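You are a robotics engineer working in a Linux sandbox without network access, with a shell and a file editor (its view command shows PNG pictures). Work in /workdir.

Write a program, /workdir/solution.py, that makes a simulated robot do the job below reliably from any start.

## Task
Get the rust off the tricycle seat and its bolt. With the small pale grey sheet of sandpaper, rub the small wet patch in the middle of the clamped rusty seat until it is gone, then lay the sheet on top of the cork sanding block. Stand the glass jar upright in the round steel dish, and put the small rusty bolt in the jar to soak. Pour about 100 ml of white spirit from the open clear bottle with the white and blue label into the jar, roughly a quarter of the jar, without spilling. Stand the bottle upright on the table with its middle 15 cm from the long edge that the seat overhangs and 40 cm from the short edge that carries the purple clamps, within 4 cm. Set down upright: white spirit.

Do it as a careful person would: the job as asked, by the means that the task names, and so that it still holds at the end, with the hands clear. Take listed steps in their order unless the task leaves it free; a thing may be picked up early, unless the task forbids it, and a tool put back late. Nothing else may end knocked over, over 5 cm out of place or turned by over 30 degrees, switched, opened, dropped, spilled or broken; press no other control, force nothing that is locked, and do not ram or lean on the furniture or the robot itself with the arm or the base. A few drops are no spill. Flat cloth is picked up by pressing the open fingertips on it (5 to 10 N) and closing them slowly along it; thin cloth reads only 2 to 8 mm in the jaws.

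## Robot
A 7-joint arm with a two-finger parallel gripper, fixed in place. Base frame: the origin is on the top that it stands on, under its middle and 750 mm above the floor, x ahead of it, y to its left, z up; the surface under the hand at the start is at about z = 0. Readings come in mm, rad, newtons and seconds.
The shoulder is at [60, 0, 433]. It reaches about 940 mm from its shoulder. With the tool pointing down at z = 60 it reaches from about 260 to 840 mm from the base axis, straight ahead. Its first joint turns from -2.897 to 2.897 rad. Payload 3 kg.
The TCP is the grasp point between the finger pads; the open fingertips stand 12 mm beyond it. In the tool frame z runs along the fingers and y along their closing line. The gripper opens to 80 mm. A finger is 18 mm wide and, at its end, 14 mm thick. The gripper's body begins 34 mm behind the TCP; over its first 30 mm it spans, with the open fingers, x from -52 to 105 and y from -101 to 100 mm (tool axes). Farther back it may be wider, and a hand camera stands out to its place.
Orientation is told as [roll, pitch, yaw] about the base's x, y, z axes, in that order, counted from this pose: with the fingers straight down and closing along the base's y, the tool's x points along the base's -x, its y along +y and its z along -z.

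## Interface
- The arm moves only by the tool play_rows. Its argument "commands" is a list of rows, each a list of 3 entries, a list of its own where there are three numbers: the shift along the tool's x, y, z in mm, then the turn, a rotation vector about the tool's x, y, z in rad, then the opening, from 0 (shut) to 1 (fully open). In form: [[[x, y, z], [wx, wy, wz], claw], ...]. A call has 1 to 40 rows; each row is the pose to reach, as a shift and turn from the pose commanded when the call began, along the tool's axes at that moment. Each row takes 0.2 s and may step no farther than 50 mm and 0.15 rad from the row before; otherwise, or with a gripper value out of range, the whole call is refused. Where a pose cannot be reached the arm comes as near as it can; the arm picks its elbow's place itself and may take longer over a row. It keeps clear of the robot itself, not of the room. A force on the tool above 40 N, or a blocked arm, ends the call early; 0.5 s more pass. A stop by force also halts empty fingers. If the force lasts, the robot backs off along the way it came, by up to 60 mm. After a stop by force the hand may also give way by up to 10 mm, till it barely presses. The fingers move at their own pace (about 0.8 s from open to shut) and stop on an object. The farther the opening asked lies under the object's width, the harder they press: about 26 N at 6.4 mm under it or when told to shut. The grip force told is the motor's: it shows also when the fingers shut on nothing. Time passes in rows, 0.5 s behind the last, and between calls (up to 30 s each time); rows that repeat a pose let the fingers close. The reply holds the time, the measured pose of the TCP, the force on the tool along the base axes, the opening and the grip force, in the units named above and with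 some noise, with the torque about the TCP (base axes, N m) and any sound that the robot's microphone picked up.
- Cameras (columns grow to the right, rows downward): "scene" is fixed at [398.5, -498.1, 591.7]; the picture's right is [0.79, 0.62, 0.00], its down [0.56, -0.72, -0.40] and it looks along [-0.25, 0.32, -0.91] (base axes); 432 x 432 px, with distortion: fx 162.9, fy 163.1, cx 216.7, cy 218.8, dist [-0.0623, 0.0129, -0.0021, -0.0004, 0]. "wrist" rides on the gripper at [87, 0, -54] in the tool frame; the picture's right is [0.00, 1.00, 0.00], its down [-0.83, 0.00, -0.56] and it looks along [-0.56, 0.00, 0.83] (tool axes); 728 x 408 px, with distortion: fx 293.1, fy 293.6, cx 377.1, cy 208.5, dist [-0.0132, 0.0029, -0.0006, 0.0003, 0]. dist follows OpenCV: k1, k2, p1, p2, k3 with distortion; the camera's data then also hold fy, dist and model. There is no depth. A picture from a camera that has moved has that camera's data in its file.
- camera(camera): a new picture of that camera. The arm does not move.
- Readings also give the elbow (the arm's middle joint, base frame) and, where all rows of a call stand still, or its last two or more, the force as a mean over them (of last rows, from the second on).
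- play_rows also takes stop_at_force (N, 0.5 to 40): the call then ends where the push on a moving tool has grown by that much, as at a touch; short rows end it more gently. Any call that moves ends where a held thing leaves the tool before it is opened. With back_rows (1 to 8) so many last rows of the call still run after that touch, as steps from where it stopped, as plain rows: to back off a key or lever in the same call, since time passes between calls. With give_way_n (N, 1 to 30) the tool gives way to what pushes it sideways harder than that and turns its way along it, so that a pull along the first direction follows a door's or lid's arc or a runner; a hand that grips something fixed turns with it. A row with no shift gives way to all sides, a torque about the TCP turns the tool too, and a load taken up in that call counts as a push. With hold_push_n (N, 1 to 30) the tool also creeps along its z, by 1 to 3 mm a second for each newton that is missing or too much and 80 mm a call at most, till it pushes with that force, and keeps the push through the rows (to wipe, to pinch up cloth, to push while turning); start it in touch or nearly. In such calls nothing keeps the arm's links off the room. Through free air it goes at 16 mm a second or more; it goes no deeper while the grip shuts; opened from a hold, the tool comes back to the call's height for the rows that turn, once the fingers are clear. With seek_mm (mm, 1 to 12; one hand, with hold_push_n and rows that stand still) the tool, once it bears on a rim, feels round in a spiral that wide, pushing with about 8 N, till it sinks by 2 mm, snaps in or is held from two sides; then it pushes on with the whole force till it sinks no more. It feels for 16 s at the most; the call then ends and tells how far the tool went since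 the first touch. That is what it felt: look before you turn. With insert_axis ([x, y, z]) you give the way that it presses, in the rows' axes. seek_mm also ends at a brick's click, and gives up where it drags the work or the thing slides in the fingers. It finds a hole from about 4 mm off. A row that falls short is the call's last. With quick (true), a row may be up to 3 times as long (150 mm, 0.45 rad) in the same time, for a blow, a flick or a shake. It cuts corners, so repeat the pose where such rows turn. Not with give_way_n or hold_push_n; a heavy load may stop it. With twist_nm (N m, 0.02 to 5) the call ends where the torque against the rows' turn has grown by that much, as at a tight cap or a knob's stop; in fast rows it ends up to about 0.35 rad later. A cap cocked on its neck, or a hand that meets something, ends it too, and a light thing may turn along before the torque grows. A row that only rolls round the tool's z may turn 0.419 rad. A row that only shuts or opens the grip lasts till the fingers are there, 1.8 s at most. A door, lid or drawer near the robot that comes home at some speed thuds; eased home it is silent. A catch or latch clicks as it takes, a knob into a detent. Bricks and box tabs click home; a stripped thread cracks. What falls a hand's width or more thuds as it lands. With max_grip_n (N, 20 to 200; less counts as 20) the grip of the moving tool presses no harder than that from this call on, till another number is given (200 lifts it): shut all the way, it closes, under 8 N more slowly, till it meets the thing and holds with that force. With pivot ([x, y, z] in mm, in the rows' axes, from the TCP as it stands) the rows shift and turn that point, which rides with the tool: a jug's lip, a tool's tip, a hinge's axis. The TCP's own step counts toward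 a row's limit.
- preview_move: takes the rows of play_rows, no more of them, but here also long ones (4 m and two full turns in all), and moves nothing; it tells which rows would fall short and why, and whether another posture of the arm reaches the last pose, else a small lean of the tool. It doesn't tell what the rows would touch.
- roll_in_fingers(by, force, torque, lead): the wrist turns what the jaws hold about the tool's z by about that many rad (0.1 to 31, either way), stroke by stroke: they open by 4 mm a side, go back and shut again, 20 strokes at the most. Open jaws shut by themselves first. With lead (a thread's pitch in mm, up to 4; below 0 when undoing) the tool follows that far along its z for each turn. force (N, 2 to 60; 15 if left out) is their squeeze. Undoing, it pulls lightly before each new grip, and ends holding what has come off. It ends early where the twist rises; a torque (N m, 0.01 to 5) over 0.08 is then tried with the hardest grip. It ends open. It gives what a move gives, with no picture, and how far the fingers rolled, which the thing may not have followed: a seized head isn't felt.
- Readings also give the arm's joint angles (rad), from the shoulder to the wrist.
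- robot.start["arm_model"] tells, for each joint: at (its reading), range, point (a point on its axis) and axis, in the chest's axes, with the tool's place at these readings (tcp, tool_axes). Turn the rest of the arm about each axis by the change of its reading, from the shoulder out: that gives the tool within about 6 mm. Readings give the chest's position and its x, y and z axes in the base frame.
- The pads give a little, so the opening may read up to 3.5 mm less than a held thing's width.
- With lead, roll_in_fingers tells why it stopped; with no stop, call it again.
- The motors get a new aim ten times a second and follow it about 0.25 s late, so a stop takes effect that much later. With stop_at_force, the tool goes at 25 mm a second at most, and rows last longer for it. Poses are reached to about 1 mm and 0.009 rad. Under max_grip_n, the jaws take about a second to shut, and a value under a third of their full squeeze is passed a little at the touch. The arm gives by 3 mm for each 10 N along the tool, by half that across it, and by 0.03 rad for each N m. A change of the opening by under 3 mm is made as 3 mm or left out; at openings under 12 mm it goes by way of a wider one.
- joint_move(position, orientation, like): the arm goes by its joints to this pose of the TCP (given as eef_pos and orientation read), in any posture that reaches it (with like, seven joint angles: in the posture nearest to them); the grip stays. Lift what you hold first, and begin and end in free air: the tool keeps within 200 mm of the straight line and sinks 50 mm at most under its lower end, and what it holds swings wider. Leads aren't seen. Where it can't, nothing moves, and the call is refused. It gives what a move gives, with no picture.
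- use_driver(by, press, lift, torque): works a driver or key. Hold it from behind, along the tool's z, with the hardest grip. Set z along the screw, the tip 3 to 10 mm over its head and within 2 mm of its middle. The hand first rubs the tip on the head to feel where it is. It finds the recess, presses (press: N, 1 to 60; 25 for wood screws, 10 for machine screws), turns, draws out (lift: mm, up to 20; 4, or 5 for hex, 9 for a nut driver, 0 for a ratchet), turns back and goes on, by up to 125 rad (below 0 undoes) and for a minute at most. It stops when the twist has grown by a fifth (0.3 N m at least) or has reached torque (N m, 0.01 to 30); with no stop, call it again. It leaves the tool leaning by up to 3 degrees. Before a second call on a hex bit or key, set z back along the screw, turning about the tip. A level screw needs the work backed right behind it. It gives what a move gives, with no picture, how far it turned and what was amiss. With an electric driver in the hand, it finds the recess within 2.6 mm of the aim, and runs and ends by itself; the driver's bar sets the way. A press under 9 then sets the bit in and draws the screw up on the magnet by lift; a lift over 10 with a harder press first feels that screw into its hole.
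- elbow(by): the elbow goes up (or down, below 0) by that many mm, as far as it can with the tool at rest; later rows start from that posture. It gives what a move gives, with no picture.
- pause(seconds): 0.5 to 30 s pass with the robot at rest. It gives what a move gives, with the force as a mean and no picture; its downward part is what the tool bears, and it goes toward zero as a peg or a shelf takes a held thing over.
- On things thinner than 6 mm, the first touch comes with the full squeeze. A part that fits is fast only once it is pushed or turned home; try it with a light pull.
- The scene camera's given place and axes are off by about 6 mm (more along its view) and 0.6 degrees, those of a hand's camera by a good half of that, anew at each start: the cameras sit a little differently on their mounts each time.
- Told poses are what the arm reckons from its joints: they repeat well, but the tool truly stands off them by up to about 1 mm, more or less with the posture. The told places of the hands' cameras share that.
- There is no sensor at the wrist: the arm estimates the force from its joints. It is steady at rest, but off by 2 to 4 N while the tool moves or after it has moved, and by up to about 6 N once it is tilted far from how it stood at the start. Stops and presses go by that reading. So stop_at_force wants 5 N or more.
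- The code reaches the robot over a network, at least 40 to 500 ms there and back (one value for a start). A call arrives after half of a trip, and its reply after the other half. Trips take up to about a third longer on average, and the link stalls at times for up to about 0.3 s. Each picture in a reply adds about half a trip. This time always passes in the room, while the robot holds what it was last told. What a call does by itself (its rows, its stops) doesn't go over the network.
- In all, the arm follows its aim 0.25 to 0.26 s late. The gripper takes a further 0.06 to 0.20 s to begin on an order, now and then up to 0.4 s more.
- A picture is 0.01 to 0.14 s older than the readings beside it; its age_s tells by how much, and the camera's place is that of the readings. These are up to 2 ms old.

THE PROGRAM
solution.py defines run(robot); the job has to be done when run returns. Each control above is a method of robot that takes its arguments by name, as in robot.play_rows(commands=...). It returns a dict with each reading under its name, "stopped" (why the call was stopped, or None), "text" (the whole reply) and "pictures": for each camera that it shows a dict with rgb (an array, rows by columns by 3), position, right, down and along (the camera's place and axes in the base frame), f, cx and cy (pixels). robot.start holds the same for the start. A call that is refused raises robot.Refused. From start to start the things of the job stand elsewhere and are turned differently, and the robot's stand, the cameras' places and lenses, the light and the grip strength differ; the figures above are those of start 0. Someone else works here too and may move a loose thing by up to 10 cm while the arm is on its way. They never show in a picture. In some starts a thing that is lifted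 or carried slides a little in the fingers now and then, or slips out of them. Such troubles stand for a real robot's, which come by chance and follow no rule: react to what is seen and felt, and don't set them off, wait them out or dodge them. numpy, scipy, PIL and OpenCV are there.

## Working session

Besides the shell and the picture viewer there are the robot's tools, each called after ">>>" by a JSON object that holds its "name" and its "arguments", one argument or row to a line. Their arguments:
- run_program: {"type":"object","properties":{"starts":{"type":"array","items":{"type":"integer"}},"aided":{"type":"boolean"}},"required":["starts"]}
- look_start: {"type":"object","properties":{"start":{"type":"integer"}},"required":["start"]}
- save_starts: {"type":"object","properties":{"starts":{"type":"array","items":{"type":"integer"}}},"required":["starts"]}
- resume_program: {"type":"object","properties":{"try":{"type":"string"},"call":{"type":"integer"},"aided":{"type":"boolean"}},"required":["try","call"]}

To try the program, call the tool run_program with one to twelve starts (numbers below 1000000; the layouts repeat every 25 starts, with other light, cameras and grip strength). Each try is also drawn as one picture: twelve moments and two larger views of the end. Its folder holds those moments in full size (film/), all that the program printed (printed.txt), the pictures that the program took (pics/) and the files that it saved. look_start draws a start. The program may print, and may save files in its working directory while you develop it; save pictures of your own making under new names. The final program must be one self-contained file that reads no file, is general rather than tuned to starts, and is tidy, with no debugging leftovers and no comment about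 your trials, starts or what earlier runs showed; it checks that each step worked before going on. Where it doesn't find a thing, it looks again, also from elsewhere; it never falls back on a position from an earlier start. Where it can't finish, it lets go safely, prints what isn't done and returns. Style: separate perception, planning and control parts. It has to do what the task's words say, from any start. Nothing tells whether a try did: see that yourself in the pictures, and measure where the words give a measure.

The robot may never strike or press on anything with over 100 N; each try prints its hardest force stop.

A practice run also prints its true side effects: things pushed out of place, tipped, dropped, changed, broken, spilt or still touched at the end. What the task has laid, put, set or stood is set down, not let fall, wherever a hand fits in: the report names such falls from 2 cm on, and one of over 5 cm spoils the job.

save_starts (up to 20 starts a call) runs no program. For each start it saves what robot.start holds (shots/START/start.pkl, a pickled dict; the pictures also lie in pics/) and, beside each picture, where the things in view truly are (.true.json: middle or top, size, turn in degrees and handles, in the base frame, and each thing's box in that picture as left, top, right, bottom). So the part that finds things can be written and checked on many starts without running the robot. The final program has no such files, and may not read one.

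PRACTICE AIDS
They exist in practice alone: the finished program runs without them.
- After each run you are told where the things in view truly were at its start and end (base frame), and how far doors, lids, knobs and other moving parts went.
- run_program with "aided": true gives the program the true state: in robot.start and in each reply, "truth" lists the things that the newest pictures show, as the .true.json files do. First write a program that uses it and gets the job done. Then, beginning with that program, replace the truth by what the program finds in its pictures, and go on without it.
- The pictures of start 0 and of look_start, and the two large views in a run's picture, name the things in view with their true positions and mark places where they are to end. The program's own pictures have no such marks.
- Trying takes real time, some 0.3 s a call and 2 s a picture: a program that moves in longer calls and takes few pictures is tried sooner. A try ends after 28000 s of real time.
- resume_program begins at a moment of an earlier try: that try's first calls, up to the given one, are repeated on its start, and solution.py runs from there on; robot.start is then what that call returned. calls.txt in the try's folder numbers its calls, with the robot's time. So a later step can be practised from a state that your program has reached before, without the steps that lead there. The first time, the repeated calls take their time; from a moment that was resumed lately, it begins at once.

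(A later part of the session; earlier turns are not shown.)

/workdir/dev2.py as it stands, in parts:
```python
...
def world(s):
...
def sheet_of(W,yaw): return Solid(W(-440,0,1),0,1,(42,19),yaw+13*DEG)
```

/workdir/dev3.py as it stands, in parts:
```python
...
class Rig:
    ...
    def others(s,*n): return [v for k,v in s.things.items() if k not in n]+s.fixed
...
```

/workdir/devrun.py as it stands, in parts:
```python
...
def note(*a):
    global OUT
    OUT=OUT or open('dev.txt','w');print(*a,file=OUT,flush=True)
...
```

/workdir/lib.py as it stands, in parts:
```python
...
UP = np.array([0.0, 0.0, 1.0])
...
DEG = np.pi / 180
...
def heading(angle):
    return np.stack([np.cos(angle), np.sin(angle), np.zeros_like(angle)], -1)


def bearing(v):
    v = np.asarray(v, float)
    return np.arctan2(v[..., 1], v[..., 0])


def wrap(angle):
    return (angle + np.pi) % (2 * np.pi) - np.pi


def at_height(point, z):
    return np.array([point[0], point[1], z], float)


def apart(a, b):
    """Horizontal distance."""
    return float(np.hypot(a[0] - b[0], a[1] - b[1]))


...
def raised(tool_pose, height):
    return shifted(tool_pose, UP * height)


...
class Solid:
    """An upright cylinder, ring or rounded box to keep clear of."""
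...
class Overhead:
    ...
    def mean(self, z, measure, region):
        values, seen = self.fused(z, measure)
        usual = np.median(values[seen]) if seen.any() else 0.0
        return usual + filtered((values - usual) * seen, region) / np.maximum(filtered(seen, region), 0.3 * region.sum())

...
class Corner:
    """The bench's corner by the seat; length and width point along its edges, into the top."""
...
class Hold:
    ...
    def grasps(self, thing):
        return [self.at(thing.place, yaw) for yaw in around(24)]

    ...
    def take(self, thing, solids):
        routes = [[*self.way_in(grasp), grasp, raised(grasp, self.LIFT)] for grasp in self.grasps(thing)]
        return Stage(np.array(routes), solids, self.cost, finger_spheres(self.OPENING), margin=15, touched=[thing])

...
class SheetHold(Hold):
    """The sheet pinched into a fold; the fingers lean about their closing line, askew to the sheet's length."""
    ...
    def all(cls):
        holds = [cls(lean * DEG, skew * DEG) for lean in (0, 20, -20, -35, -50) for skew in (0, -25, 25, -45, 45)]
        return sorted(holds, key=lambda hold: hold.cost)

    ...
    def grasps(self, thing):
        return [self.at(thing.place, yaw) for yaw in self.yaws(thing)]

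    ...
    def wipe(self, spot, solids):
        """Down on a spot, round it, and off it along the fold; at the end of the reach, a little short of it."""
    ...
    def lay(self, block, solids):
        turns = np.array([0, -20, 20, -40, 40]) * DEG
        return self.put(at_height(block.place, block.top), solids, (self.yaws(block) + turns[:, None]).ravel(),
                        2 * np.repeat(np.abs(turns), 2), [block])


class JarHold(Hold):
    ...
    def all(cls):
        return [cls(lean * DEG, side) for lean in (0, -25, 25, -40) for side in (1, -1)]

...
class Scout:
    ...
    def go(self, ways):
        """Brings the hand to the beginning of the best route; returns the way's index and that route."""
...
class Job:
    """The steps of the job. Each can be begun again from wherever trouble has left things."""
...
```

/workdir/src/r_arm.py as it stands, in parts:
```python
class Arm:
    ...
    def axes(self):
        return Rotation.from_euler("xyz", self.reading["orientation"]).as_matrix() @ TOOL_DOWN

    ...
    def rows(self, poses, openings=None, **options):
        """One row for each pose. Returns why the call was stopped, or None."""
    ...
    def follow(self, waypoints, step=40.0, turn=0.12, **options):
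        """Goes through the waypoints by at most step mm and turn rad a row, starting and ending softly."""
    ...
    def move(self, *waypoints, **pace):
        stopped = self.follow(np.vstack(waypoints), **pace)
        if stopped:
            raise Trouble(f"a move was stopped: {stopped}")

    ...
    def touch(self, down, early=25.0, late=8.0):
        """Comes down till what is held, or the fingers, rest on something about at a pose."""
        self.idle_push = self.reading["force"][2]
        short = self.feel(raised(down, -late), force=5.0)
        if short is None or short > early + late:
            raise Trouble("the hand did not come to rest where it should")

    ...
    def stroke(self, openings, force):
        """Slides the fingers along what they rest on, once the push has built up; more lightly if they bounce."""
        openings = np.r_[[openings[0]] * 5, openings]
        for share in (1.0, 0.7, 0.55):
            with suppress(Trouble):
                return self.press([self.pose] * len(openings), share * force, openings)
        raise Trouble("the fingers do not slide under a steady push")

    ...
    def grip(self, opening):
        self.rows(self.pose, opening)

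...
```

```bash
cd /workdir; cat pinch.py; cat devrun.py; cat src/s_scout.py
```

```text
from devrun import *
def rig(robot,folder,variants,lean=0,reps=3):
  try:
    job=make(robot);restore(job,folder,"rub_patch");arm=job.arm
    job.patch=job.find_patch()
    hold=SheetHold(lean*DEG,0);arm.grip(50)
    way,(top,near,grasp,lifted)=job.scout.approach('sheet',lambda t:[[hold.take(t,job.scene.obstacles('sheet'))]])
    def truth():
        t=[t for t in robot.camera(camera='wrist')['truth'] if t['name']=='sandpaper']
        if not t: return None
        c=np.array(t[0]['own_corners']);e=np.roll(c,-1,0)-c;L=np.linalg.norm(e,axis=1);k=L.argmax() ;return c.mean(0),bearing(e[k]-e[(k+2)%4]),(L[k]+L[(k+2)%4])/2,t[0]['top_z']
    res={}
    for rep in range(reps):
      for name,v in variants.items():
        c,yaw,L0,z0=truth();g=min(hold.grasps(Solid(at_height(c,0),0,1,yaw=yaw)),key=lambda g:abs(wrap(g[3]-grasp[3])));g[3]=grasp[3]+wrap(g[3]-grasp[3])
        if apart(g,grasp)>45: note('walked off');return
        arm.move(raised(g,12),step=15);arm.touch(g,6)
        st=v(arm);c1,_,L,z=truth();res.setdefault(name,[]).append(f"{'S' if st else ''}{L0:.0f}-{L0-L:.0f}/{50-arm.width:.0f} z{z:.0f} mv{apart(c,c1):.0f}")
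        note(name,res[name][-1]);arm.opening=arm.width;arm.move(raised(g,45),step=15);arm.grip(50)
  except Exception: note(traceback.format_exc())
def push(f,dwell,step,to=28):
    def v(arm):
        o=np.r_[[50]*dwell,np.arange(50-step,to,-step),to,to]
        return arm.rows([arm.pose]*len(o),o,hold_push_n=f,insert_axis=(arm.axes.T@-UP).tolist())
    return v
"""Development wrapper: runs lib.Job with logging."""
import sys,os,time,pickle,traceback;sys.path.insert(0,'/workdir')
import lib
from lib import *
from dev2 import world,kin_of,say
np.set_printoptions(precision=1,suppress=True,linewidth=200)
S=int(os.getcwd().split('start')[-1]) if 'start' in os.getcwd() else 0
OUT=None
def note(*a):
    global OUT
    OUT=OUT or open('dev.txt','w');print(*a,file=OUT,flush=True)
def caller():
    return '/'.join(f.name for f in traceback.extract_stack()[:-2] if f.filename.endswith('lib.py') and f.name not in('run','attempt','view','<lambda>'))
def instrument(job):
    W,yaw,th,fx=world(S);B=Rotation.from_rotvec(UP*yaw).as_matrix();b=lambda p:((np.asarray(p)[:3]-W(0,0,0))@B)
    arm=job.arm;count=[0];state={};os.makedirs('log',exist_ok=True)
    NAMES=dict(jar='glass jar',dish='steel parts dish',bottle='white spirit bottle',block='sanding block',sheet='sandpaper',bolt='rusty bolt')
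    def picture():
        r=arm.robot.camera(camera='wrist');c=dict(r['pictures']['wrist']);c.update(tag=caller(),tcp=arm.place,axes=arm.axes,truth=r.get('truth'),width=arm.width,mount=job.scene.mount)
        state['truth']={t['name']:t for t in c['truth'] or []};pickle.dump(c,open(f'log/{count[0]:03d}.pkl','wb'));count[0]+=1
        state['all']={**state.get('all',{}),**state['truth']};return c
    arm.picture=picture
    def err(name,thing,src='truth'):
        t=state.get(src,{}).get(NAMES[name]);return f"err {apart(t['centre'],thing.place):.1f}" if t and thing else ''
    def wrap_(obj,name,after):
        f=getattr(obj,name)
        def g(*a,**k):
            t=time.process_time()
            try: r=f(*a,**k)
            except Exception as e:
                if name=='choose' and not os.path.exists('noway.pkl'): pickle.dump((Planner(obj.kin),*a),open('noway.pkl','wb'))
                note(f"  {name} raised {e!r} in {caller()}");raise
            after(r,a,time.process_time()-t);return r
        setattr(obj,name,g)
    sc=job.scene;scores=[]
    for n,(f,e) in list(Scene.FINDERS.items()):
        def g(*a,f=f,n=n):
            r=f(*a);scores.append(round(r[1],2));return r
        Scene.FINDERS[n]=(g,e)
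    def took(): r=list(scores);scores.clear();return r
    wrap_(sc,'sketch',lambda r,a,t:note('middle',b(sc.middle),took()))
    wrap_(sc,'build',lambda r,a,t:note(f'build {r} {t:.0f}s goal',b(sc.bottle_goal)[:2],'seat',b(sc.seat.place)[:2],'mount',sc.mount*[1,1,1,57,57,57],took(),[err(n,v,'all')[4:] for n,v in sc.things.items()],sc.unsure or ''))
    wrap_(sc,'look_for',lambda r,a,t:note(f'#{count[0]-1} look {a[0]}',r and b(r.place),took(),err(a[0],r)))
    wrap_(job.scout.planner,'choose',lambda r,a,t:note(f"  plan {caller().split('/')[-2:][0]} way{r[0]} {'J' if r[1].entry is not None else ''} mark {r[1].mark:.2f} lean {r[1].route[-1][4]/DEG:.0f} {t:.0f}s") if t>8 or r[1].mark<0.3 or r[0]>0 else None)
    wrap_(job,'pick',lambda r,a,t:note(f"held {r.NAME} w {arm.width} grip {arm.reading['grip_force']} t {arm.reading['clock']}"))
    touch=arm.touch
    def touch_(*a,**k):
        f0=arm.reading['force'];touch(*a,**k);note(f"  touch {arm.place[2]-a[0][2]:.1f} w {arm.width} F {f0} -> {arm.reading['force']}")
    arm.touch=touch_
    wrap_(arm,'stroke',lambda r,a,t:note(f"  stroke w {arm.width} F {arm.reading['force']} z {arm.place[2]:.1f}"))
    wrap_(job,'find_patch',lambda r,a,t:note(f"#{count[0]-1} patch",b(r.place)[:2],np.sum(r.cells),np.round(r.contrast,2)))
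    def rest(self,v,f=Patch.rest): r=f(self,v);note(f"#{count[0]-1} rest {r[0]:.2f}",b(r[1])[:2]);return r
    Patch.rest=rest
    def true_bottle():
        t=state['truth'].get(NAMES['bottle']);return t and ((np.array(t['centre'])-arm.place)@arm.axes,t['tilt'])
    wrap_(job.pouring,'gauge',lambda r,a,t:note(f"#{count[0]-1} gauge",np.round(r,2).tolist(),job.scout.hold.bottle.at(121.5),job.scout.hold.bottle.axis[1:]/DEG,f"w {arm.width} tilt {job.pouring.tilt/DEG:.1f} true",true_bottle()))
    wrap_(job.pouring,'pour_once',lambda r,a,t:note(f"  left {job.pouring.left} head {job.pouring.head}"))
    rows=arm.rows
    def rows_(*a,**k):
        q0=arm.joints;p0=arm.pose;r=rows(*a,**k);last=np.atleast_2d(a[0])[-1]
        gap=np.linalg.norm(arm.place-last[:3]);turn=np.linalg.norm(rotvec(arm.axes.T@axes_of(last)))
        if not r and 'hold_push_n' not in k and (gap>6 or turn>0.05):
            q=q0[None]
            for p in np.atleast_2d(a[0]): q,m=job.scout.planner.kin.solve(q,p[:3],axes_of(p),5)
            note(f'  SHORT {gap:.0f} {turn:.2f}',caller(),len(np.atleast_2d(a[0])),[l[:260] for l in arm.reading['text'].split('\n') if 'row' in l],*[np.round(v,2).tolist() for v in (q0,arm.joints,q[0])])
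            pickle.dump((q0,p0,a[0],arm.reading),open(f"short{arm.reading['clock']:.0f}.pkl",'wb'))
        if r and 'stop_at_force' not in k: note('  STOP',r[:120],caller(),b(arm.place))
        return r
    arm.rows=rows_
    jump=arm.jump
    def jump_(p,q):
        q0=arm.joints;kin=job.scout.planner.kin;P=kin.forward(q0+np.linspace(0,1,41)[:,None]*(q-q0))[0];d=P[-1]-P[0]
        t=((P-P[0])@d/(d@d+1e-9)).clip(0,1);info=f"off {np.linalg.norm(P-P[0]-t[:,None]*d,axis=1).max():.0f} sink {min(P[0,2],P[-1,2])-P[:,2].min():.0f} len {np.linalg.norm(d):.0f}"
        try: jump(p,q);note('  jump ok',info,f"dq {np.abs(arm.joints-q).max():.2f}")
        except Exception: note('  jump REFUSED',info,np.round(q0,2).tolist(),np.round(q,2).tolist());raise
    arm.jump=jump_
    att=job.attempt
    def attempt(*steps):
        step=steps[-1];snap(job,step.__name__);r=att(*steps);note(f"== {step.__name__} {r} t {arm.reading['clock']}");return r
    job.attempt=attempt
def snap(job,name):
    sc=job.scene
    st=dict(scene={k:getattr(sc,k) for k in vars(sc) if k not in('views','pairs','reliefs') and not callable(getattr(sc,k))},hold=job.scout.hold,angles=job.arm.angles,opening=job.arm.opening,patch=job.patch,joints=job.arm.joints,pose=job.arm.pose,clock=job.arm.reading['clock'])
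    if st['scene']['clutter'] is not None: st['scene']['clutter'].room=st['scene']['clutter'].room.astype(np.float32)
    pickle.dump(st,open(f'before_{name}.pkl','wb'))
def restore(job,folder,name):
    st=pickle.load(open(f'/workdir/runs/{folder}/before_{name}.pkl','rb'))
    vars(job.scene).update(st['scene']);job.scout.hold=st['hold'];job.arm.angles=st['angles'];job.arm.opening=st['opening'];job.patch=st['patch'];return st
def make(robot):
    if 'arm_model' not in robot.start: robot.start.update({k:v for k,v in pickle.load(open(f'/workdir/shots/{S%25}/start.pkl','rb')).items() if k=='arm_model'})
    job=Job(robot);instrument(job);return job
def epilogue(job):
    if EPILOGUE and job.pouring.full and job.scout.hold is None:
        for el in (36,):
            try: job.scout.look_from(job.scene.things['jar'].place+UP*40,190,[el,28,45]);job.scout.view()
            except Trouble: pass
EPILOGUE=True
def run(robot):
    try: job=make(robot);job.run();epilogue(job);import resource;note('MB',resource.getrusage(0).ru_maxrss//1024,'cpu',int(time.process_time()))
    except Exception: note(traceback.format_exc());raise
def resume(robot,folder,name):
    job=make(robot);restore(job,folder,name);steps=[s for _,s in job.steps]
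    try:
        for step in steps[[s.__name__ for s in steps].index(name):]:
            if not job.attempt(job.clear_doubts,step): job.attempt(job.let_go);break
    except Exception: note(traceback.format_exc());raise
class Scout:
    """Moves the hand's camera about till the scene is made out, and brings the hand to things."""

    LOOKS = {"bottle": (130, 270), "dish": (20, 260), "jar": (70, 220), "block": (30, 210), "sheet": (0, 190),
             "bolt": (15, 190)}
    # From the long edge, from the short edge, and the least height to look from.
    TOUR = [(140, 370, 280), (140, 620, 400), (400, 620, 400), (470, 380, 280), (470, 130, 280)]

    def __init__(self, arm, planner, scene):
        self.arm, self.planner, self.scene = arm, planner, scene
        self.hold = None
        self.turns = itertools.cycle(np.array([0, 60, -60, 120, -120, 180]) * DEG)

    @property
    def load(self):
        return finger_spheres(self.arm.width) if self.hold is None else self.hold.spheres

    def obstacles(self, *but):
        return self.scene.obstacles(*but, self.hold and self.hold.NAME)

    def view(self):
        view = View(self.arm.picture(), self.arm.place, self.arm.axes, self.arm.width)
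        view.correct(self.scene.mount)
        return view

    def view_past_load(self):
        view = self.view()
        if self.hold:
            view.hide(view.at_hand(self.hold.bulk))
        return view

    def go(self, ways):
        """Brings the hand to the beginning of the best route; returns the way's index and that route."""
        for _ in range(4):
            way, plan = self.planner.choose(self.arm.pose, self.arm.joints, ways)
            if self.arm.enter(plan, **(self.hold.PACE if self.hold else {})):
                return way, plan.route
            self.planner.refused.append(plan.entry)
        raise NoWay("the robot refuses the postures that lead there")

    def can_go(self, ways):
        try:
            return bool(self.planner.choose(self.arm.pose, self.arm.joints, ways))
        except NoWay:
            return False

    def views_along(self, ways):
        """A view from each pose of a route, if the arm can get there."""
        try:
            _, route = self.go(ways)
        except NoWay:
            return []
        views = [self.view_past_load()]
        for tool_pose in route[1:]:
            self.arm.move(tool_pose)
            views.append(self.view_past_load())
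        return views

    def tour(self):
        """Stereo pairs of views of the seat and all over the bench next to it, from other sides each time."""
        scene, turn, pairs = self.scene, next(self.turns), []
        for target, lowest in [(scene.seat.place, 280), *((scene.corner.spot(*spot), z) for *spot, z in self.TOUR)]:
            yaw, heights = bearing(target - scene.corner.work_area) + turn, np.arange(lowest, 401, 60)
            pairs.append(self.views_along(stereo_look(target, yaw, heights, self.obstacles())))
        return [pair for pair in pairs if pair]

    def survey(self):
        scene = self.scene
        scene.add(self.views_along(panorama(self.arm.place)))
        scene.sketch(self.arm.place)
        for turn in np.array([-60, 60, 180]) * DEG:
            scene.add(self.views_along(stereo_look(scene.middle, outward(scene.middle) + turn, [400], [])))
        scene.build()
        for _ in range(3):
            for pair in self.tour():
                scene.add(pair)
            if scene.build():
                return
        raise Trouble("the seat and the bench's edges are not to be made out")

    def look_from(self, target, distance, elevations=(56, 42, 28), used=()):
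        self.go(near_look(target, distance, elevations, self.obstacles(), self.load, used, 14 * DEG * bool(self.hold)))

    def find(self, name, near):
        """Looks for a thing round a place, from where the hand is and past what it holds."""
        return self.scene.look_for(name, self.view_past_load(), near)

    def places_to_search(self, name):
        """Where a thing was last seen, to be looked at from two sides, and then what a new tour suggests."""
        yield from [self.scene.things[name].place] * 2
        yield from self.scene.guesses(name, self.tour())

    def locate(self, name):
        """Looks for a thing from near by till it is found."""
        self.scene.unsure.add(name)
        if self.hold and self.hold.UPRIGHT:
            raise Trouble(f"the {name} is not to be seen past the {self.hold.NAME}")
        height, distance = self.LOOKS[name]
        for place in self.places_to_search(name):
            try:
                self.look_from(place + UP * height, distance, used=[self.arm.angles[0]])
            except NoWay:
                continue
            if self.find(name, place):
                return self.scene.things[name]
        raise Lost(f"the {name} is not to be seen")

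    def see(self, name):
        """Finds a thing again: from where the hand is, or else from elsewhere."""
        return self.find(name, self.scene.things[name].place) or self.locate(name)

    def approach(self, name, ways_to):
        """Goes to where a route to a thing begins, and fits the route to what is seen from there."""
        for _ in range(5):
            planned = self.scene.things[name]
            try:
                way, route = self.go(ways_to(planned))
            except NoWay:
                self.scene.unsure.add(name)
                raise
            seen = self.find(name, planned.place)
            if seen is None:
                self.locate(name)
            elif (np.linalg.norm(seen.place - planned.place) < 10 and abs(seen.top - planned.top) < 1
                  and abs(np.sin(seen.yaw - planned.yaw)) < 0.12):
                return way, shifted(route, seen.place - planned.place)
        raise Trouble(f"the {name} is not where it is looked for")
```

```bash
cd /workdir; cat mock.py; cat dev2.py | head -40; cat src/b_things.py; grep -n "SHEET" src/a_head.py src/d_find.py
```

```text
"""Offline run of the job's control and planning: perfect arm, no perception. usage: mock.py run_or_start ..."""
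import sys,os,time,pickle,glob
import lib
from lib import *
from dev2 import world,sheet_of
from multiprocessing import Pool
class Refused(Exception): pass
class Fake:
    Refused=Refused
    def __init__(s,S):
        s.start=pickle.load(open(f'/workdir/shots/{S%25}/start.pkl','rb'));s.kin=Kinematics(s.start);s.q=np.array(s.start['joint angles'])[None];s.w=80;s.t=0;s.job=None
        s.p=np.array(s.start['eef_pos']);s.R=Rotation.from_euler('xyz',s.start['orientation']).as_matrix()@TOOL_DOWN;s.jumps=0;s.ease=9
    def read(s,stopped=None):
        with warnings.catch_warnings(action='ignore'): o=Rotation.from_matrix(s.R@TOOL_DOWN).as_euler('xyz')
        return {'eef_pos':s.p,'orientation':o,'joint angles':s.q[0],'gripper_width':s.w,'stopped':stopped,'clock':s.t,'grip_force':26,'force':[0,0,0]}
    def play_rows(s,commands,stop_at_force=None,**k):
        assert len(commands)<=40
        p,R=s.p,s.R;last=(np.zeros(3),Rotation.identity())
        for sh,tu,cl in commands:
            r=Rotation.from_rotvec(tu)
            if np.linalg.norm(sh-last[0])>50 or (last[1].inv()*r).magnitude()>0.15 or not 0<=cl<=1: raise Refused('row')
            last=(np.array(sh),r);s.p,s.R=p+R@sh,R@r.as_matrix();s.q,miss=s.kin.solve(s.q,s.p,s.R,8);s.t+=0.2;s.ease=min(s.ease,s.kin.ease(s.q)[0])
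            if miss[0]>5: print('   short',miss)
            s.w=cl*80 if cl>0 else (70 if s.R[2,0]>0.9 or s.w==70 else 0 if abs(s.w-13)<0.01 or s.w==0 else 4)
        s.t+=0.5
        if stop_at_force==5.0: s.p=s.p+UP*(8 if abs(s.w-4)>0 or not isinstance(s.job.scout.hold,BoltHold) else 5);return s.read('touch')
        return s.read()
    def joint_move(s,position,orientation,like):
        s.p=np.array(position);s.R=Rotation.from_euler('xyz',orientation).as_matrix()@TOOL_DOWN;s.q=np.array(like)[None];s.t+=4;s.jumps+=1;return s.read()
    def elbow(s,by):
        z0=s.kin.forward(s.q)[2][0,3,2]
        for _ in range(60):
            tcp,tool,pts,ax=s.kin.forward(s.q);J=np.concatenate([np.cross(ax,tcp[:,None]-pts)/300,ax],2)[0];n=np.linalg.svd(J.T)[2][-1]
            qs,m=s.kin.solve(s.q+np.array([n,-n])*0.05,s.p,s.R,4);z=s.kin.forward(qs)[2][:,3,2]*np.sign(by)-1e3*(m>1);k=z.argmax()
            if z[k]<=pts[0,3,2]*np.sign(by) or abs(pts[0,3,2]-z0)>abs(by): break
            s.q=qs[k][None]
        return s.read()
    def pause(s,seconds): s.t+=seconds;return s.read()
class U:
    top=300
    def __init__(s,fx): s.fx=fx
    def distance(s,p): return np.min([f.distance(p) for f in s.fx[1:]],0)
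def one(arg):
    S=int(arg.split('start')[-1]);robot=Fake(S);job=robot.job=Job(robot);sc=job.scene;W,yaw,th,fx=world(S);out=[]
    if 'start' in arg:
        st=pickle.load(open(f'runs/{arg}/before_rub_patch.pkl','rb'));vars(sc).update(st['scene']);job.arm.angles=st['angles'];robot.p=st['pose'][:3];robot.R=axes_of(st['pose']);robot.q=st['joints'][None];job.arm.reading=robot.read()
    else:
        hid={2:(-284,-117),5:(-448,-189),7:(-487,-87),19:(-470,-197),21:(-432,-169),22:(-486,-61)}
        sc.things=dict(th,sheet=replace(sheet_of(W,yaw),place=W(-440,0,0)));sc.things.setdefault('bolt',Solid(W(*hid.get(S,(-500,-60)),0) if S else np.array([69.,-160,0]),6,29.))
        sc.seat=Solid(W(-622,240,16),85,16);sc.clutter=U(fx);sc.corner=Corner(W(-720,270,0),heading(yaw),heading(yaw-np.pi/2));sc.middle=W(-440,0,0)
    job.scout.view=lambda:None;job.scout.find=lambda n,p:sc.things[n]
    job.line_up=lambda h,g:g
    def seat(target,used=()):
        job.scout.look_from(target,165,(22,27,34,45))
    exec(open('mock_hooks.py').read(),dict(globals(),**locals()))
    ch=job.scout.planner.choose;se=job.scout.planner.search;lack=[]
    def search(st,stages): r=se(st,stages);lack.append(len(stages)-r[0]);return r
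    job.scout.planner.search=search
    def choose(*a):
        lack.clear();pickle.dump((Planner(robot.kin),*a),open(f'v/last{S}.pkl','wb'));w,p=ch(*a)
        if min(lack): pickle.dump((Planner(robot.kin),*a),open(f'v/lack{S}.pkl','wb'))
        out.append(f"{'?'*min(lack)}{w or ''}{'j' if p.entry is not None else ''}{'!' if p.mark<0.25 else '.'}");return w,p
    job.scout.planner.choose=choose
    t=time.time()
    for words,step in job.steps[1:]:
        out.append(' '+step.__name__[:5]+':')
        try: step()
        except (Trouble,Refused) as e: out.append(f'FAIL({e})');break
        if step.__name__=='pour': out.append(f"lip{job.pouring.lay_path().heights[-3]:.0f}")
    return f"{arg} {time.time()-t:.0f}s sim{robot.t:.0f} ease{robot.ease:.2f}"+''.join(out)
if __name__=='__main__':
    with Pool(2) as p:
        for o in p.imap(one,sys.argv[1:]): print(o,flush=True)
import sys,os;sys.path.insert(0,'/workdir')
from lib import *
np.set_printoptions(precision=2,suppress=True,linewidth=200)
import pickle
def world(s):
    cwd=os.getcwd();os.chdir('/workdir')
    import tab2;th=tab2.truth(s%25);o,R,yaw,a=tab2.frame(th);os.chdir(cwd)
    yaw*=DEG;B=Rotation.from_rotvec(UP*yaw).as_matrix();o=at_height(o,0)
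    W=lambda *p:o+B@np.array(p,float)
    g=lambda n:at_height(th[n]['centre'],0)
    things=dict(jar=Solid(g('glass jar'),43,100),dish=Solid(g('steel parts dish'),75,42,wall=5),bottle=Solid(g('white spirit bottle'),38,243),
      block=Solid(g('sanding block'),0,30,(55,31),th['sanding block']['yaw']*DEG))
    if 'rusty bolt' in th: things['bolt']=Solid(g('rusty bolt'),6,29)
    fixed=[Solid(W(-617,265,0),90,16),Solid(W(-720,90,0),0,58,(40,15),yaw),Solid(W(-720,250,0),0,58,(40,15),yaw),Solid(W(-25,-50,0),0,240,(100,45),yaw),Solid(W(-40,135,0),0,265,(100,45),yaw),Solid(W(100,100,0),0,250,(100,200),yaw)]
    return W,yaw,things,fixed
def say(a,tag=''):
    r=a.reading
    extra={k:v for k,v in r.items() if k not in ('stopped','text','clock','eef_pos','orientation','force','moment','gripper_width','grip_force','joint angles','elbow',"joints allow a turn about the tool's z of",'chest position','chest axes','truth','pictures','arm_model')}
    print(tag,'t',r['clock'],r['eef_pos'],'F',r['force'],'M',r['moment'],'w',r['gripper_width'],r['grip_force'],(r['stopped'] or '')[:60],{k:v for k,v in extra.items() if not k.startswith('stop')} or '')
def kin_of(s): return Kinematics(pickle.load(open(f'/workdir/shots/{s}/start.pkl','rb')))

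def jar_spot(dish):
    spots=[dish+heading(a)*r for r in (0,6,12,17) for a in around(12)]
    return max(spots,key=lambda p:min(STAND_PLATE.distance(p),JAR_RADIUS+20)+0.3*min(apart(p,ARM_TRUNK.place),260)-0.2*apart(p,dish))+UP*14
def sheet_of(W,yaw): return Solid(W(-440,0,1),0,1,(42,19),yaw+13*DEG)
GOAL_FROM_LONG_EDGE, GOAL_FROM_SHORT_EDGE, GOAL_TOLERANCE = 150.0, 400.0, 30.0
POUR_VOLUME = 100.0

BENCH_WIDTH = 750.0
TIP, FINGER_HALF_WIDTH, FULL_OPENING = 12.0, 9.0, 80.0
SHEET_SIZE = (85.0, 38.0)
BLOCK_SIZE = (110.0, 62.0, 30.0)
SEAT_TOP, SEAT_AREA, PATCH_RADIUS, CLAMP_TOP = 16.0, 36000.0, 18.0, 58.0
DISH_RADIUS, DISH_HEIGHT, DISH_FLOOR = 75.0, 42.0, 14.0
JAR_RADIUS, JAR_NECK, JAR_HEIGHT = 43.0, 38.5, 100.0
JAR_RIM = [(100.0, 35.5), (100.0, 38.0)]
JAR_BANDS = [(19.0, 42.5), (44.0, 42.5), (78.0, 41.5)]
BOLT_HEIGHT = 29.0
BOTTLE_FLOOR, BOTTLE_WALL = 3.0, 1.0
LABEL_TOP, LABEL_RADIUS, RING_HEIGHT, RING_RADIUS = 141.0, 37.7, 221.0, 17.5
BOTTLE_RADIUS, BOTTLE_NECK, BOTTLE_HEIGHT = 38.0, 14.0, 243.0
BOTTLE_PROFILE = np.array([(0, 34), (6, 36.8), (152, 36.8), (158, 36.5), (164, 35.6), (170, 33.3), (180, 28),
                           (200, 17.8), (210, 14.5), (243, 14)])
PLATE_CORNERS = np.array([(-195.0, -122.0, 70.0), (150.0, 216.0, 100.0)])
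MOUNT_PLAY = np.array([3.0, 3.0, 3.0, 0.006, 0.006, 0.006])


def corner_distance(a, b):
    """Distance from the region where both signed distances are negative."""
    return np.hypot(np.maximum(a, 0), np.maximum(b, 0)) + np.minimum(np.maximum(a, b), 0)


@dataclass
class Solid:
    """An upright cylinder, ring or rounded box to keep clear of."""
    place: np.ndarray
    radius: float
    top: float
    half: tuple = (0.0, 0.0)
    yaw: float = 0.0
    wall: float = np.inf

    def distance(self, points):
        x, y = points[..., 0] - self.place[0], points[..., 1] - self.place[1]
        cos, sin = np.cos(self.yaw), np.sin(self.yaw)
        side = corner_distance(np.abs(x * cos + y * sin) - self.half[0],
                               np.abs(y * cos - x * sin) - self.half[1]) - self.radius
        return corner_distance(np.maximum(side, -side - self.wall), points[..., 2] - self.top)


STAND_PLATE = Solid(np.array([-22.0, 48.0]), 0.0, 100.0, (173.0, 171.0))
STAND_MAST = Solid(np.array([-160.0, 180.0]), 35.0, 2000.0)
ARM_TRUNK = Solid(np.array([60.0, 0.0]), 85.0, 400.0)
src/d_find.py:163:    half = np.array(SHEET_SIZE) / 2
```

```bash
cd /workdir; for s in 200 179 183 212 197; do echo == $s; grep -n -E "stroke|touch|STOP|held sheet|look sheet" runs/060_start$s/dev.txt | head -24 | cut -c1-150; done
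```

```text
== 200
9:#28 look sheet [-440.5   -1.     0. ] [0.94, 0.29] err 1.1
10:  touch 1.5 w 49.9 F [0.0, -0.5, 0.7] -> [1.0, -0.5, 0.1]
11:  stroke w 0.0 F [-0.7, -0.1, 2.9] z 13.5
13:  STOP stopped in row 1: the force on the tool passed its limit at 40 N (the readings are from after the stop); the commanded p recover/grip [-440.
14:#29 look sheet [-434.9   -7.3    0. ] [0.85, 0.58] err 1.7
15:#30 look sheet [-434.    -6.4    0. ] [0.93, 0.21] err 0.8
16:  touch 1.7 w 49.6 F [0.5, 0.8, 1.2] -> [-0.2, 0.3, 2.2]
17:  STOP stopped in row 4: the force on the tool passed its limit at 40 N (the readings are from after the stop); the commanded p rub_patch/take_shee
18:  STOP stopped in row 14: the force on the tool passed its limit at 40 N (the readings are from after the stop); the commanded  rub_patch/take_shee
19:  STOP stopped in row 7: the force on the tool passed its limit at 40 N (the readings are from after the stop); the commanded p rub_patch/take_shee
20:  stroke raised Trouble('the fingers do not slide under a steady push') in rub_patch/take_sheet/pick
22:#31 look sheet [-434.9   -9.1    0. ] [0.79, 0.25] err 1.2
23:  touch 1.5 w 50.2 F [0.1, 1.7, 2.0] -> [-0.1, 0.5, 1.3]
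24:  STOP stopped in row 17: the force on the tool passed its limit at 40 N (the readings are from after the stop); the commanded  rub_patch/take_shee
25:  stroke w 1.9 F [-0.9, -0.4, 3.9] z 13.6
26:held sheet w 1.9 grip 39.1 t 269.6
27:  touch 1.7 w 1.9 F [0.1, -0.6, 1.7] -> [0.4, 0.0, 1.8]
30:held sheet w 1.9 grip 39.9 t 314.4
32:  touch 2.5 w 1.9 F [0.8, -0.5, 1.6] -> [-0.3, -1.0, 2.9]
33:  stroke w 55.5 F [-0.1, -1.4, 5.5] z 43.3
35:#35 look sheet [-442.3  138.6   30. ] [0.79, 0.97, 0.19] err 4.6
42:  touch 0.6 w 5.0 F [0.7, 0.0, 2.5] -> [0.1, 0.8, 1.9]
48:  touch -0.4 w 5.0 F [-1.3, 0.9, -1.3] -> [0.6, 0.3, 1.7]
70:  touch -2.2 w 71.3 F [-2.0, -0.8, -1.2] -> [-0.3, -0.9, -0.5]
== 179
11:#25 look sheet [-440.6    1.6    0. ] [0.82] err 1.7
12:  touch 1.6 w 50.0 F [0.2, 0.3, -0.2] -> [1.0, 0.3, 1.2]
13:  stroke w 0.0 F [-0.7, -1.5, 10.7] z 13.3
15:  STOP stopped in row 1: the force on the tool passed its limit at 40 N (the readings are from after the stop); the commanded p recover/grip [-440.
16:#26 look sheet None [0.51] 
17:#27 look sheet [-435.7   -0.5    0. ] [0.63] err 3.7
19:#28 look sheet None [0.56] 
20:#29 look sheet None [0.53] 
21:#30 look sheet [-435.7   -0.5    0. ] [0.62] err 3.7
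23:#31 look sheet None [0.57] 
24:#32 look sheet None [0.53] 
25:#33 look sheet [-442.8   -2.3    0. ] [0.67] err 5.1
27:#34 look sheet None [0.56] 
28:#35 look sheet [-442.8   -2.3    0. ] [0.65] err 5.1
30:#36 look sheet None [0.55] 
31:#37 look sheet [-442.8   -2.3    0. ] [0.65] err 5.1
33:#38 look sheet None [0.56] 
34:#39 look sheet [-442.8   -2.3    0. ] [0.65] err 5.1
37:#40 look sheet None [0.53] 
38:#41 look sheet None [0.6] 
39:#42 look sheet [-435.7   -0.5    0. ] [0.65] err 3.7
41:#43 look sheet [-436.6   -1.4    0. ] [0.74] err 2.5
42:  touch 1.7 w 50.2 F [0.2, -0.3, 0.0] -> [0.8, 0.3, -1.5]
43:  STOP stopped in row 5: the force on the tool passed its limit at 40 N (the readings are from after the stop); the commanded p rub_patch/take_shee
== 183
8:#27 look sheet [-440.2    1.6    0. ] [1.0, 0.48, -0.71] err 1.6
9:  touch 1.6 w 50.1 F [-1.3, 0.2, 0.9] -> [-1.8, 0.5, 0.8]
10:  stroke w 3.6 F [-1.0, 0.3, 0.7] z 13.9
11:held sheet w 3.6 grip 3.9 t 185.1
12:  touch 2.3 w 3.6 F [-1.7, 0.3, 0.6] -> [-0.6, -0.1, 0.9]
15:held sheet w 3.4 grip 2.7 t 230.4
17:  touch 2.3 w 3.4 F [-1.7, 0.6, 0.1] -> [-1.6, 1.2, 1.4]
18:  stroke w 55.7 F [-1.3, -0.4, 4.9] z 43.8
20:#31 look sheet [-453.9  132.9   30. ] [0.74, 0.82, 0.44] err 6.9
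31:  touch -0.2 w 5.9 F [0.4, -0.3, -2.4] -> [-3.4, 0.3, 0.5]
56:  touch -1.3 w 69.7 F [0.2, 0.7, 1.1] -> [0.4, 0.3, 4.1]
== 212
7:#27 look sheet [-438.7    0.2    0. ] [0.93, 0.04, -0.41] err 1.4
8:  touch 1.1 w 49.9 F [-0.4, 1.6, 0.1] -> [0.2, -1.3, 1.1]
9:  stroke w 2.3 F [0.8, 0.5, 3.7] z 13.1
10:held sheet w 2.3 grip 20.0 t 191.6
12:  touch 2.9 w 2.3 F [-0.3, -1.6, 0.0] -> [0.6, 0.9, 1.5]
15:held sheet w 2.3 grip 20.1 t 241.2
17:  touch 2.3 w 2.3 F [-0.1, 1.7, 1.1] -> [0.9, 1.1, 0.3]
18:  stroke w 55.4 F [1.8, 0.8, 5.3] z 44.1
20:#31 look sheet [-424.9   98.9   30. ] [0.7, 1.04, 0.23] err 3.0
27:  touch -0.1 w 5.5 F [2.3, -0.2, -3.0] -> [0.1, -0.6, -1.9]
50:  touch 6.5 w 69.7 F [1.8, 2.5, -2.0] -> [2.3, 2.6, -2.1]
== 197
8:#27 look sheet [-439.6    0.9    0. ] [0.9, 0.08, -0.33] err 1.0
9:  touch 1.8 w 50.0 F [0.5, 0.0, 0.0] -> [1.4, 0.9, 0.2]
10:  stroke w 2.1 F [-2.5, -3.3, 12.4] z 13.7
11:held sheet w 2.1 grip 24.0 t 190.3
12:  touch 1.9 w 2.1 F [-0.2, -1.5, 0.5] -> [-0.7, -0.1, 0.2]
15:held sheet w 2.1 grip 24.2 t 237.3
17:  touch 2.3 w 2.1 F [0.1, -1.3, -0.8] -> [-0.4, -1.6, 1.9]
18:  stroke w 55.6 F [0.2, -0.8, 4.4] z 43.7
20:#31 look sheet [-463.3  229.6   30. ] [0.71, 0.98, 0.3] err 5.7
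26:  touch 5.1 w 4.4 F [0.8, 1.1, -1.9] -> [-0.2, 0.3, -2.3]
48:  touch 2.8 w 69.1 F [1.1, 0.2, 2.5] -> [1.0, 0.3, 2.7]
```

```bash
cd /workdir; cat > pinch2.py <<'EOF'
"""Aided rig: full pinch trials on a sheet that is spread out again between them."""
from devrun import *
from dev2 import sheet_of
class U:
    top=300
    def __init__(s,fx): s.fx=fx
    def distance(s,p): return np.min([f.distance(p) for f in s.fx[1:]],0)
def rig(robot,variants,reps=2,hold_of=None):
  try:
    job=Job(robot);sc=job.scene;arm=job.arm;W,yaw,th,fx=world(S)
    sc.things=dict(th,sheet=replace(sheet_of(W,yaw),place=W(-440,0,0)))
    sc.seat=Solid(W(-622,240,16),85,16);sc.clutter=U(fx);sc.corner=Corner(W(-720,270,0),heading(yaw),heading(yaw-np.pi/2));sc.middle=W(-440,0,0)
    holds=hold_of or SheetHold.all();others=sc.obstacles
    way,(top,near,grasp,lifted)=job.scout.go([[h.take(sc.things['sheet'],others('sheet')),h.wipe(W(-619,239,16),others('sheet','seat')),h.lay(sc.things['block'],others('sheet','block'))] for h in holds])
    hold=holds[way];O=hold.OPENING;arm.grip(O);note('lean',hold.lean/DEG,'skew',hold.skew/DEG,'r',apart(grasp,[0,0]),arm.joints)
    def truth():
        t=[t for t in robot.camera(camera='wrist')['truth'] if t['name']=='sandpaper']
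        if not t: return None
        c=np.array(t[0]['own_corners']);e=np.roll(c,-1,0)-c;L=np.linalg.norm(e,axis=1);k=L.argmax() ;return c.mean(0),bearing(e[k]-e[(k+2)%4]),(L[k]+L[(k+2)%4])/2,t[0]['top_z']
    def aim():
        c,yaw,L,z=truth();g=min(hold.grasps(Solid(at_height(c,0),0,1,yaw=yaw)),key=lambda g:abs(wrap(g[3]-grasp[3])));g[3]=grasp[3]+wrap(g[3]-grasp[3]);return g,L,z
    def spread(first,to):
        with suppress(Trouble): arm.stroke(np.r_[first,np.linspace(max(first,4),to,12),to],4.5)
        arm.opening=arm.width;arm.move(raised(arm.pose,50),step=15)
    names=list(variants);names=names[S%len(names):]+names[:S%len(names)]
    for rep in range(reps):
      for name in names:
        for _ in range(3):
            g,L0,z0=aim()
            if L0>76 and z0<7 or _==2: break
            arm.grip(18+10*_);arm.move(raised(g,10),step=15)
            with suppress(Trouble): arm.touch(g,12)
            spread(arm.width,62)
        if apart(g,grasp)>50: note('walked off');return
        arm.grip(O);arm.move(raised(g,12),step=15);arm.touch(g,8)
        st=variants[name](arm,O);w=arm.width;arm.opening=0 if w<12 else w
        arm.follow(raised(g,25),step=10);w2=arm.width;c,_,L,z=truth()
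        note(name,'OK' if 1<=w2<=9 and z>20 else 'no',f"stop={st} from L{L0:.0f} z{z0:.0f} w {w:.1f} {w2:.1f} grip {arm.reading['grip_force']:.0f} L{L:.0f} z{z:.0f}")
        if 1<=w2<=9 and z>20:
            arm.move(raised(grasp,12),step=15)
            with suppress(Trouble): arm.touch(grasp,12)
            spread(0,O+8)
        else: arm.move(raised(g,50),step=15)
  except Exception: note(traceback.format_exc())
def row_of(st): return st and st.split('row ')[-1].split(':')[0][:3]
def hp(arm,o,f): return row_of(arm.rows([arm.pose]*len(o),o,hold_push_n=float(np.clip(arm.idle_push+f,1,12)),insert_axis=(arm.axes.T@-UP).tolist()))
def push(f,step,dwell=5,still=0):
    return lambda arm,O: hp(arm,np.r_[[O]*(dwell+1),np.repeat(np.arange(O-step,12,-step),1+still),0,0,0],f)
def place(f,step,dwell=6):
    def v(arm,O):
        st=hp(arm,[O]*dwell,f)
        if st: return 'd'+st
        o=np.r_[np.arange(O-step,12,-step),0,0,0];return row_of(arm.rows([arm.pose]*len(o),o))
    return v
EOF
cat > solution.py <<'EOF'
import sys;sys.path.insert(0,"/workdir")
from pinch2 import *
def run(robot):
    rig(robot,{'A4.5/4.5':push(4.5,4.5),'B5.5/9':push(5.5,9),'C5.5/shut':push(5.5,50),'Dpos5.5/4.5':place(5.5,4.5),'E5/9+2':push(5,9,still=2),'F7/4.5':push(7,4.5)})
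EOF
```

```text
(no output)
```

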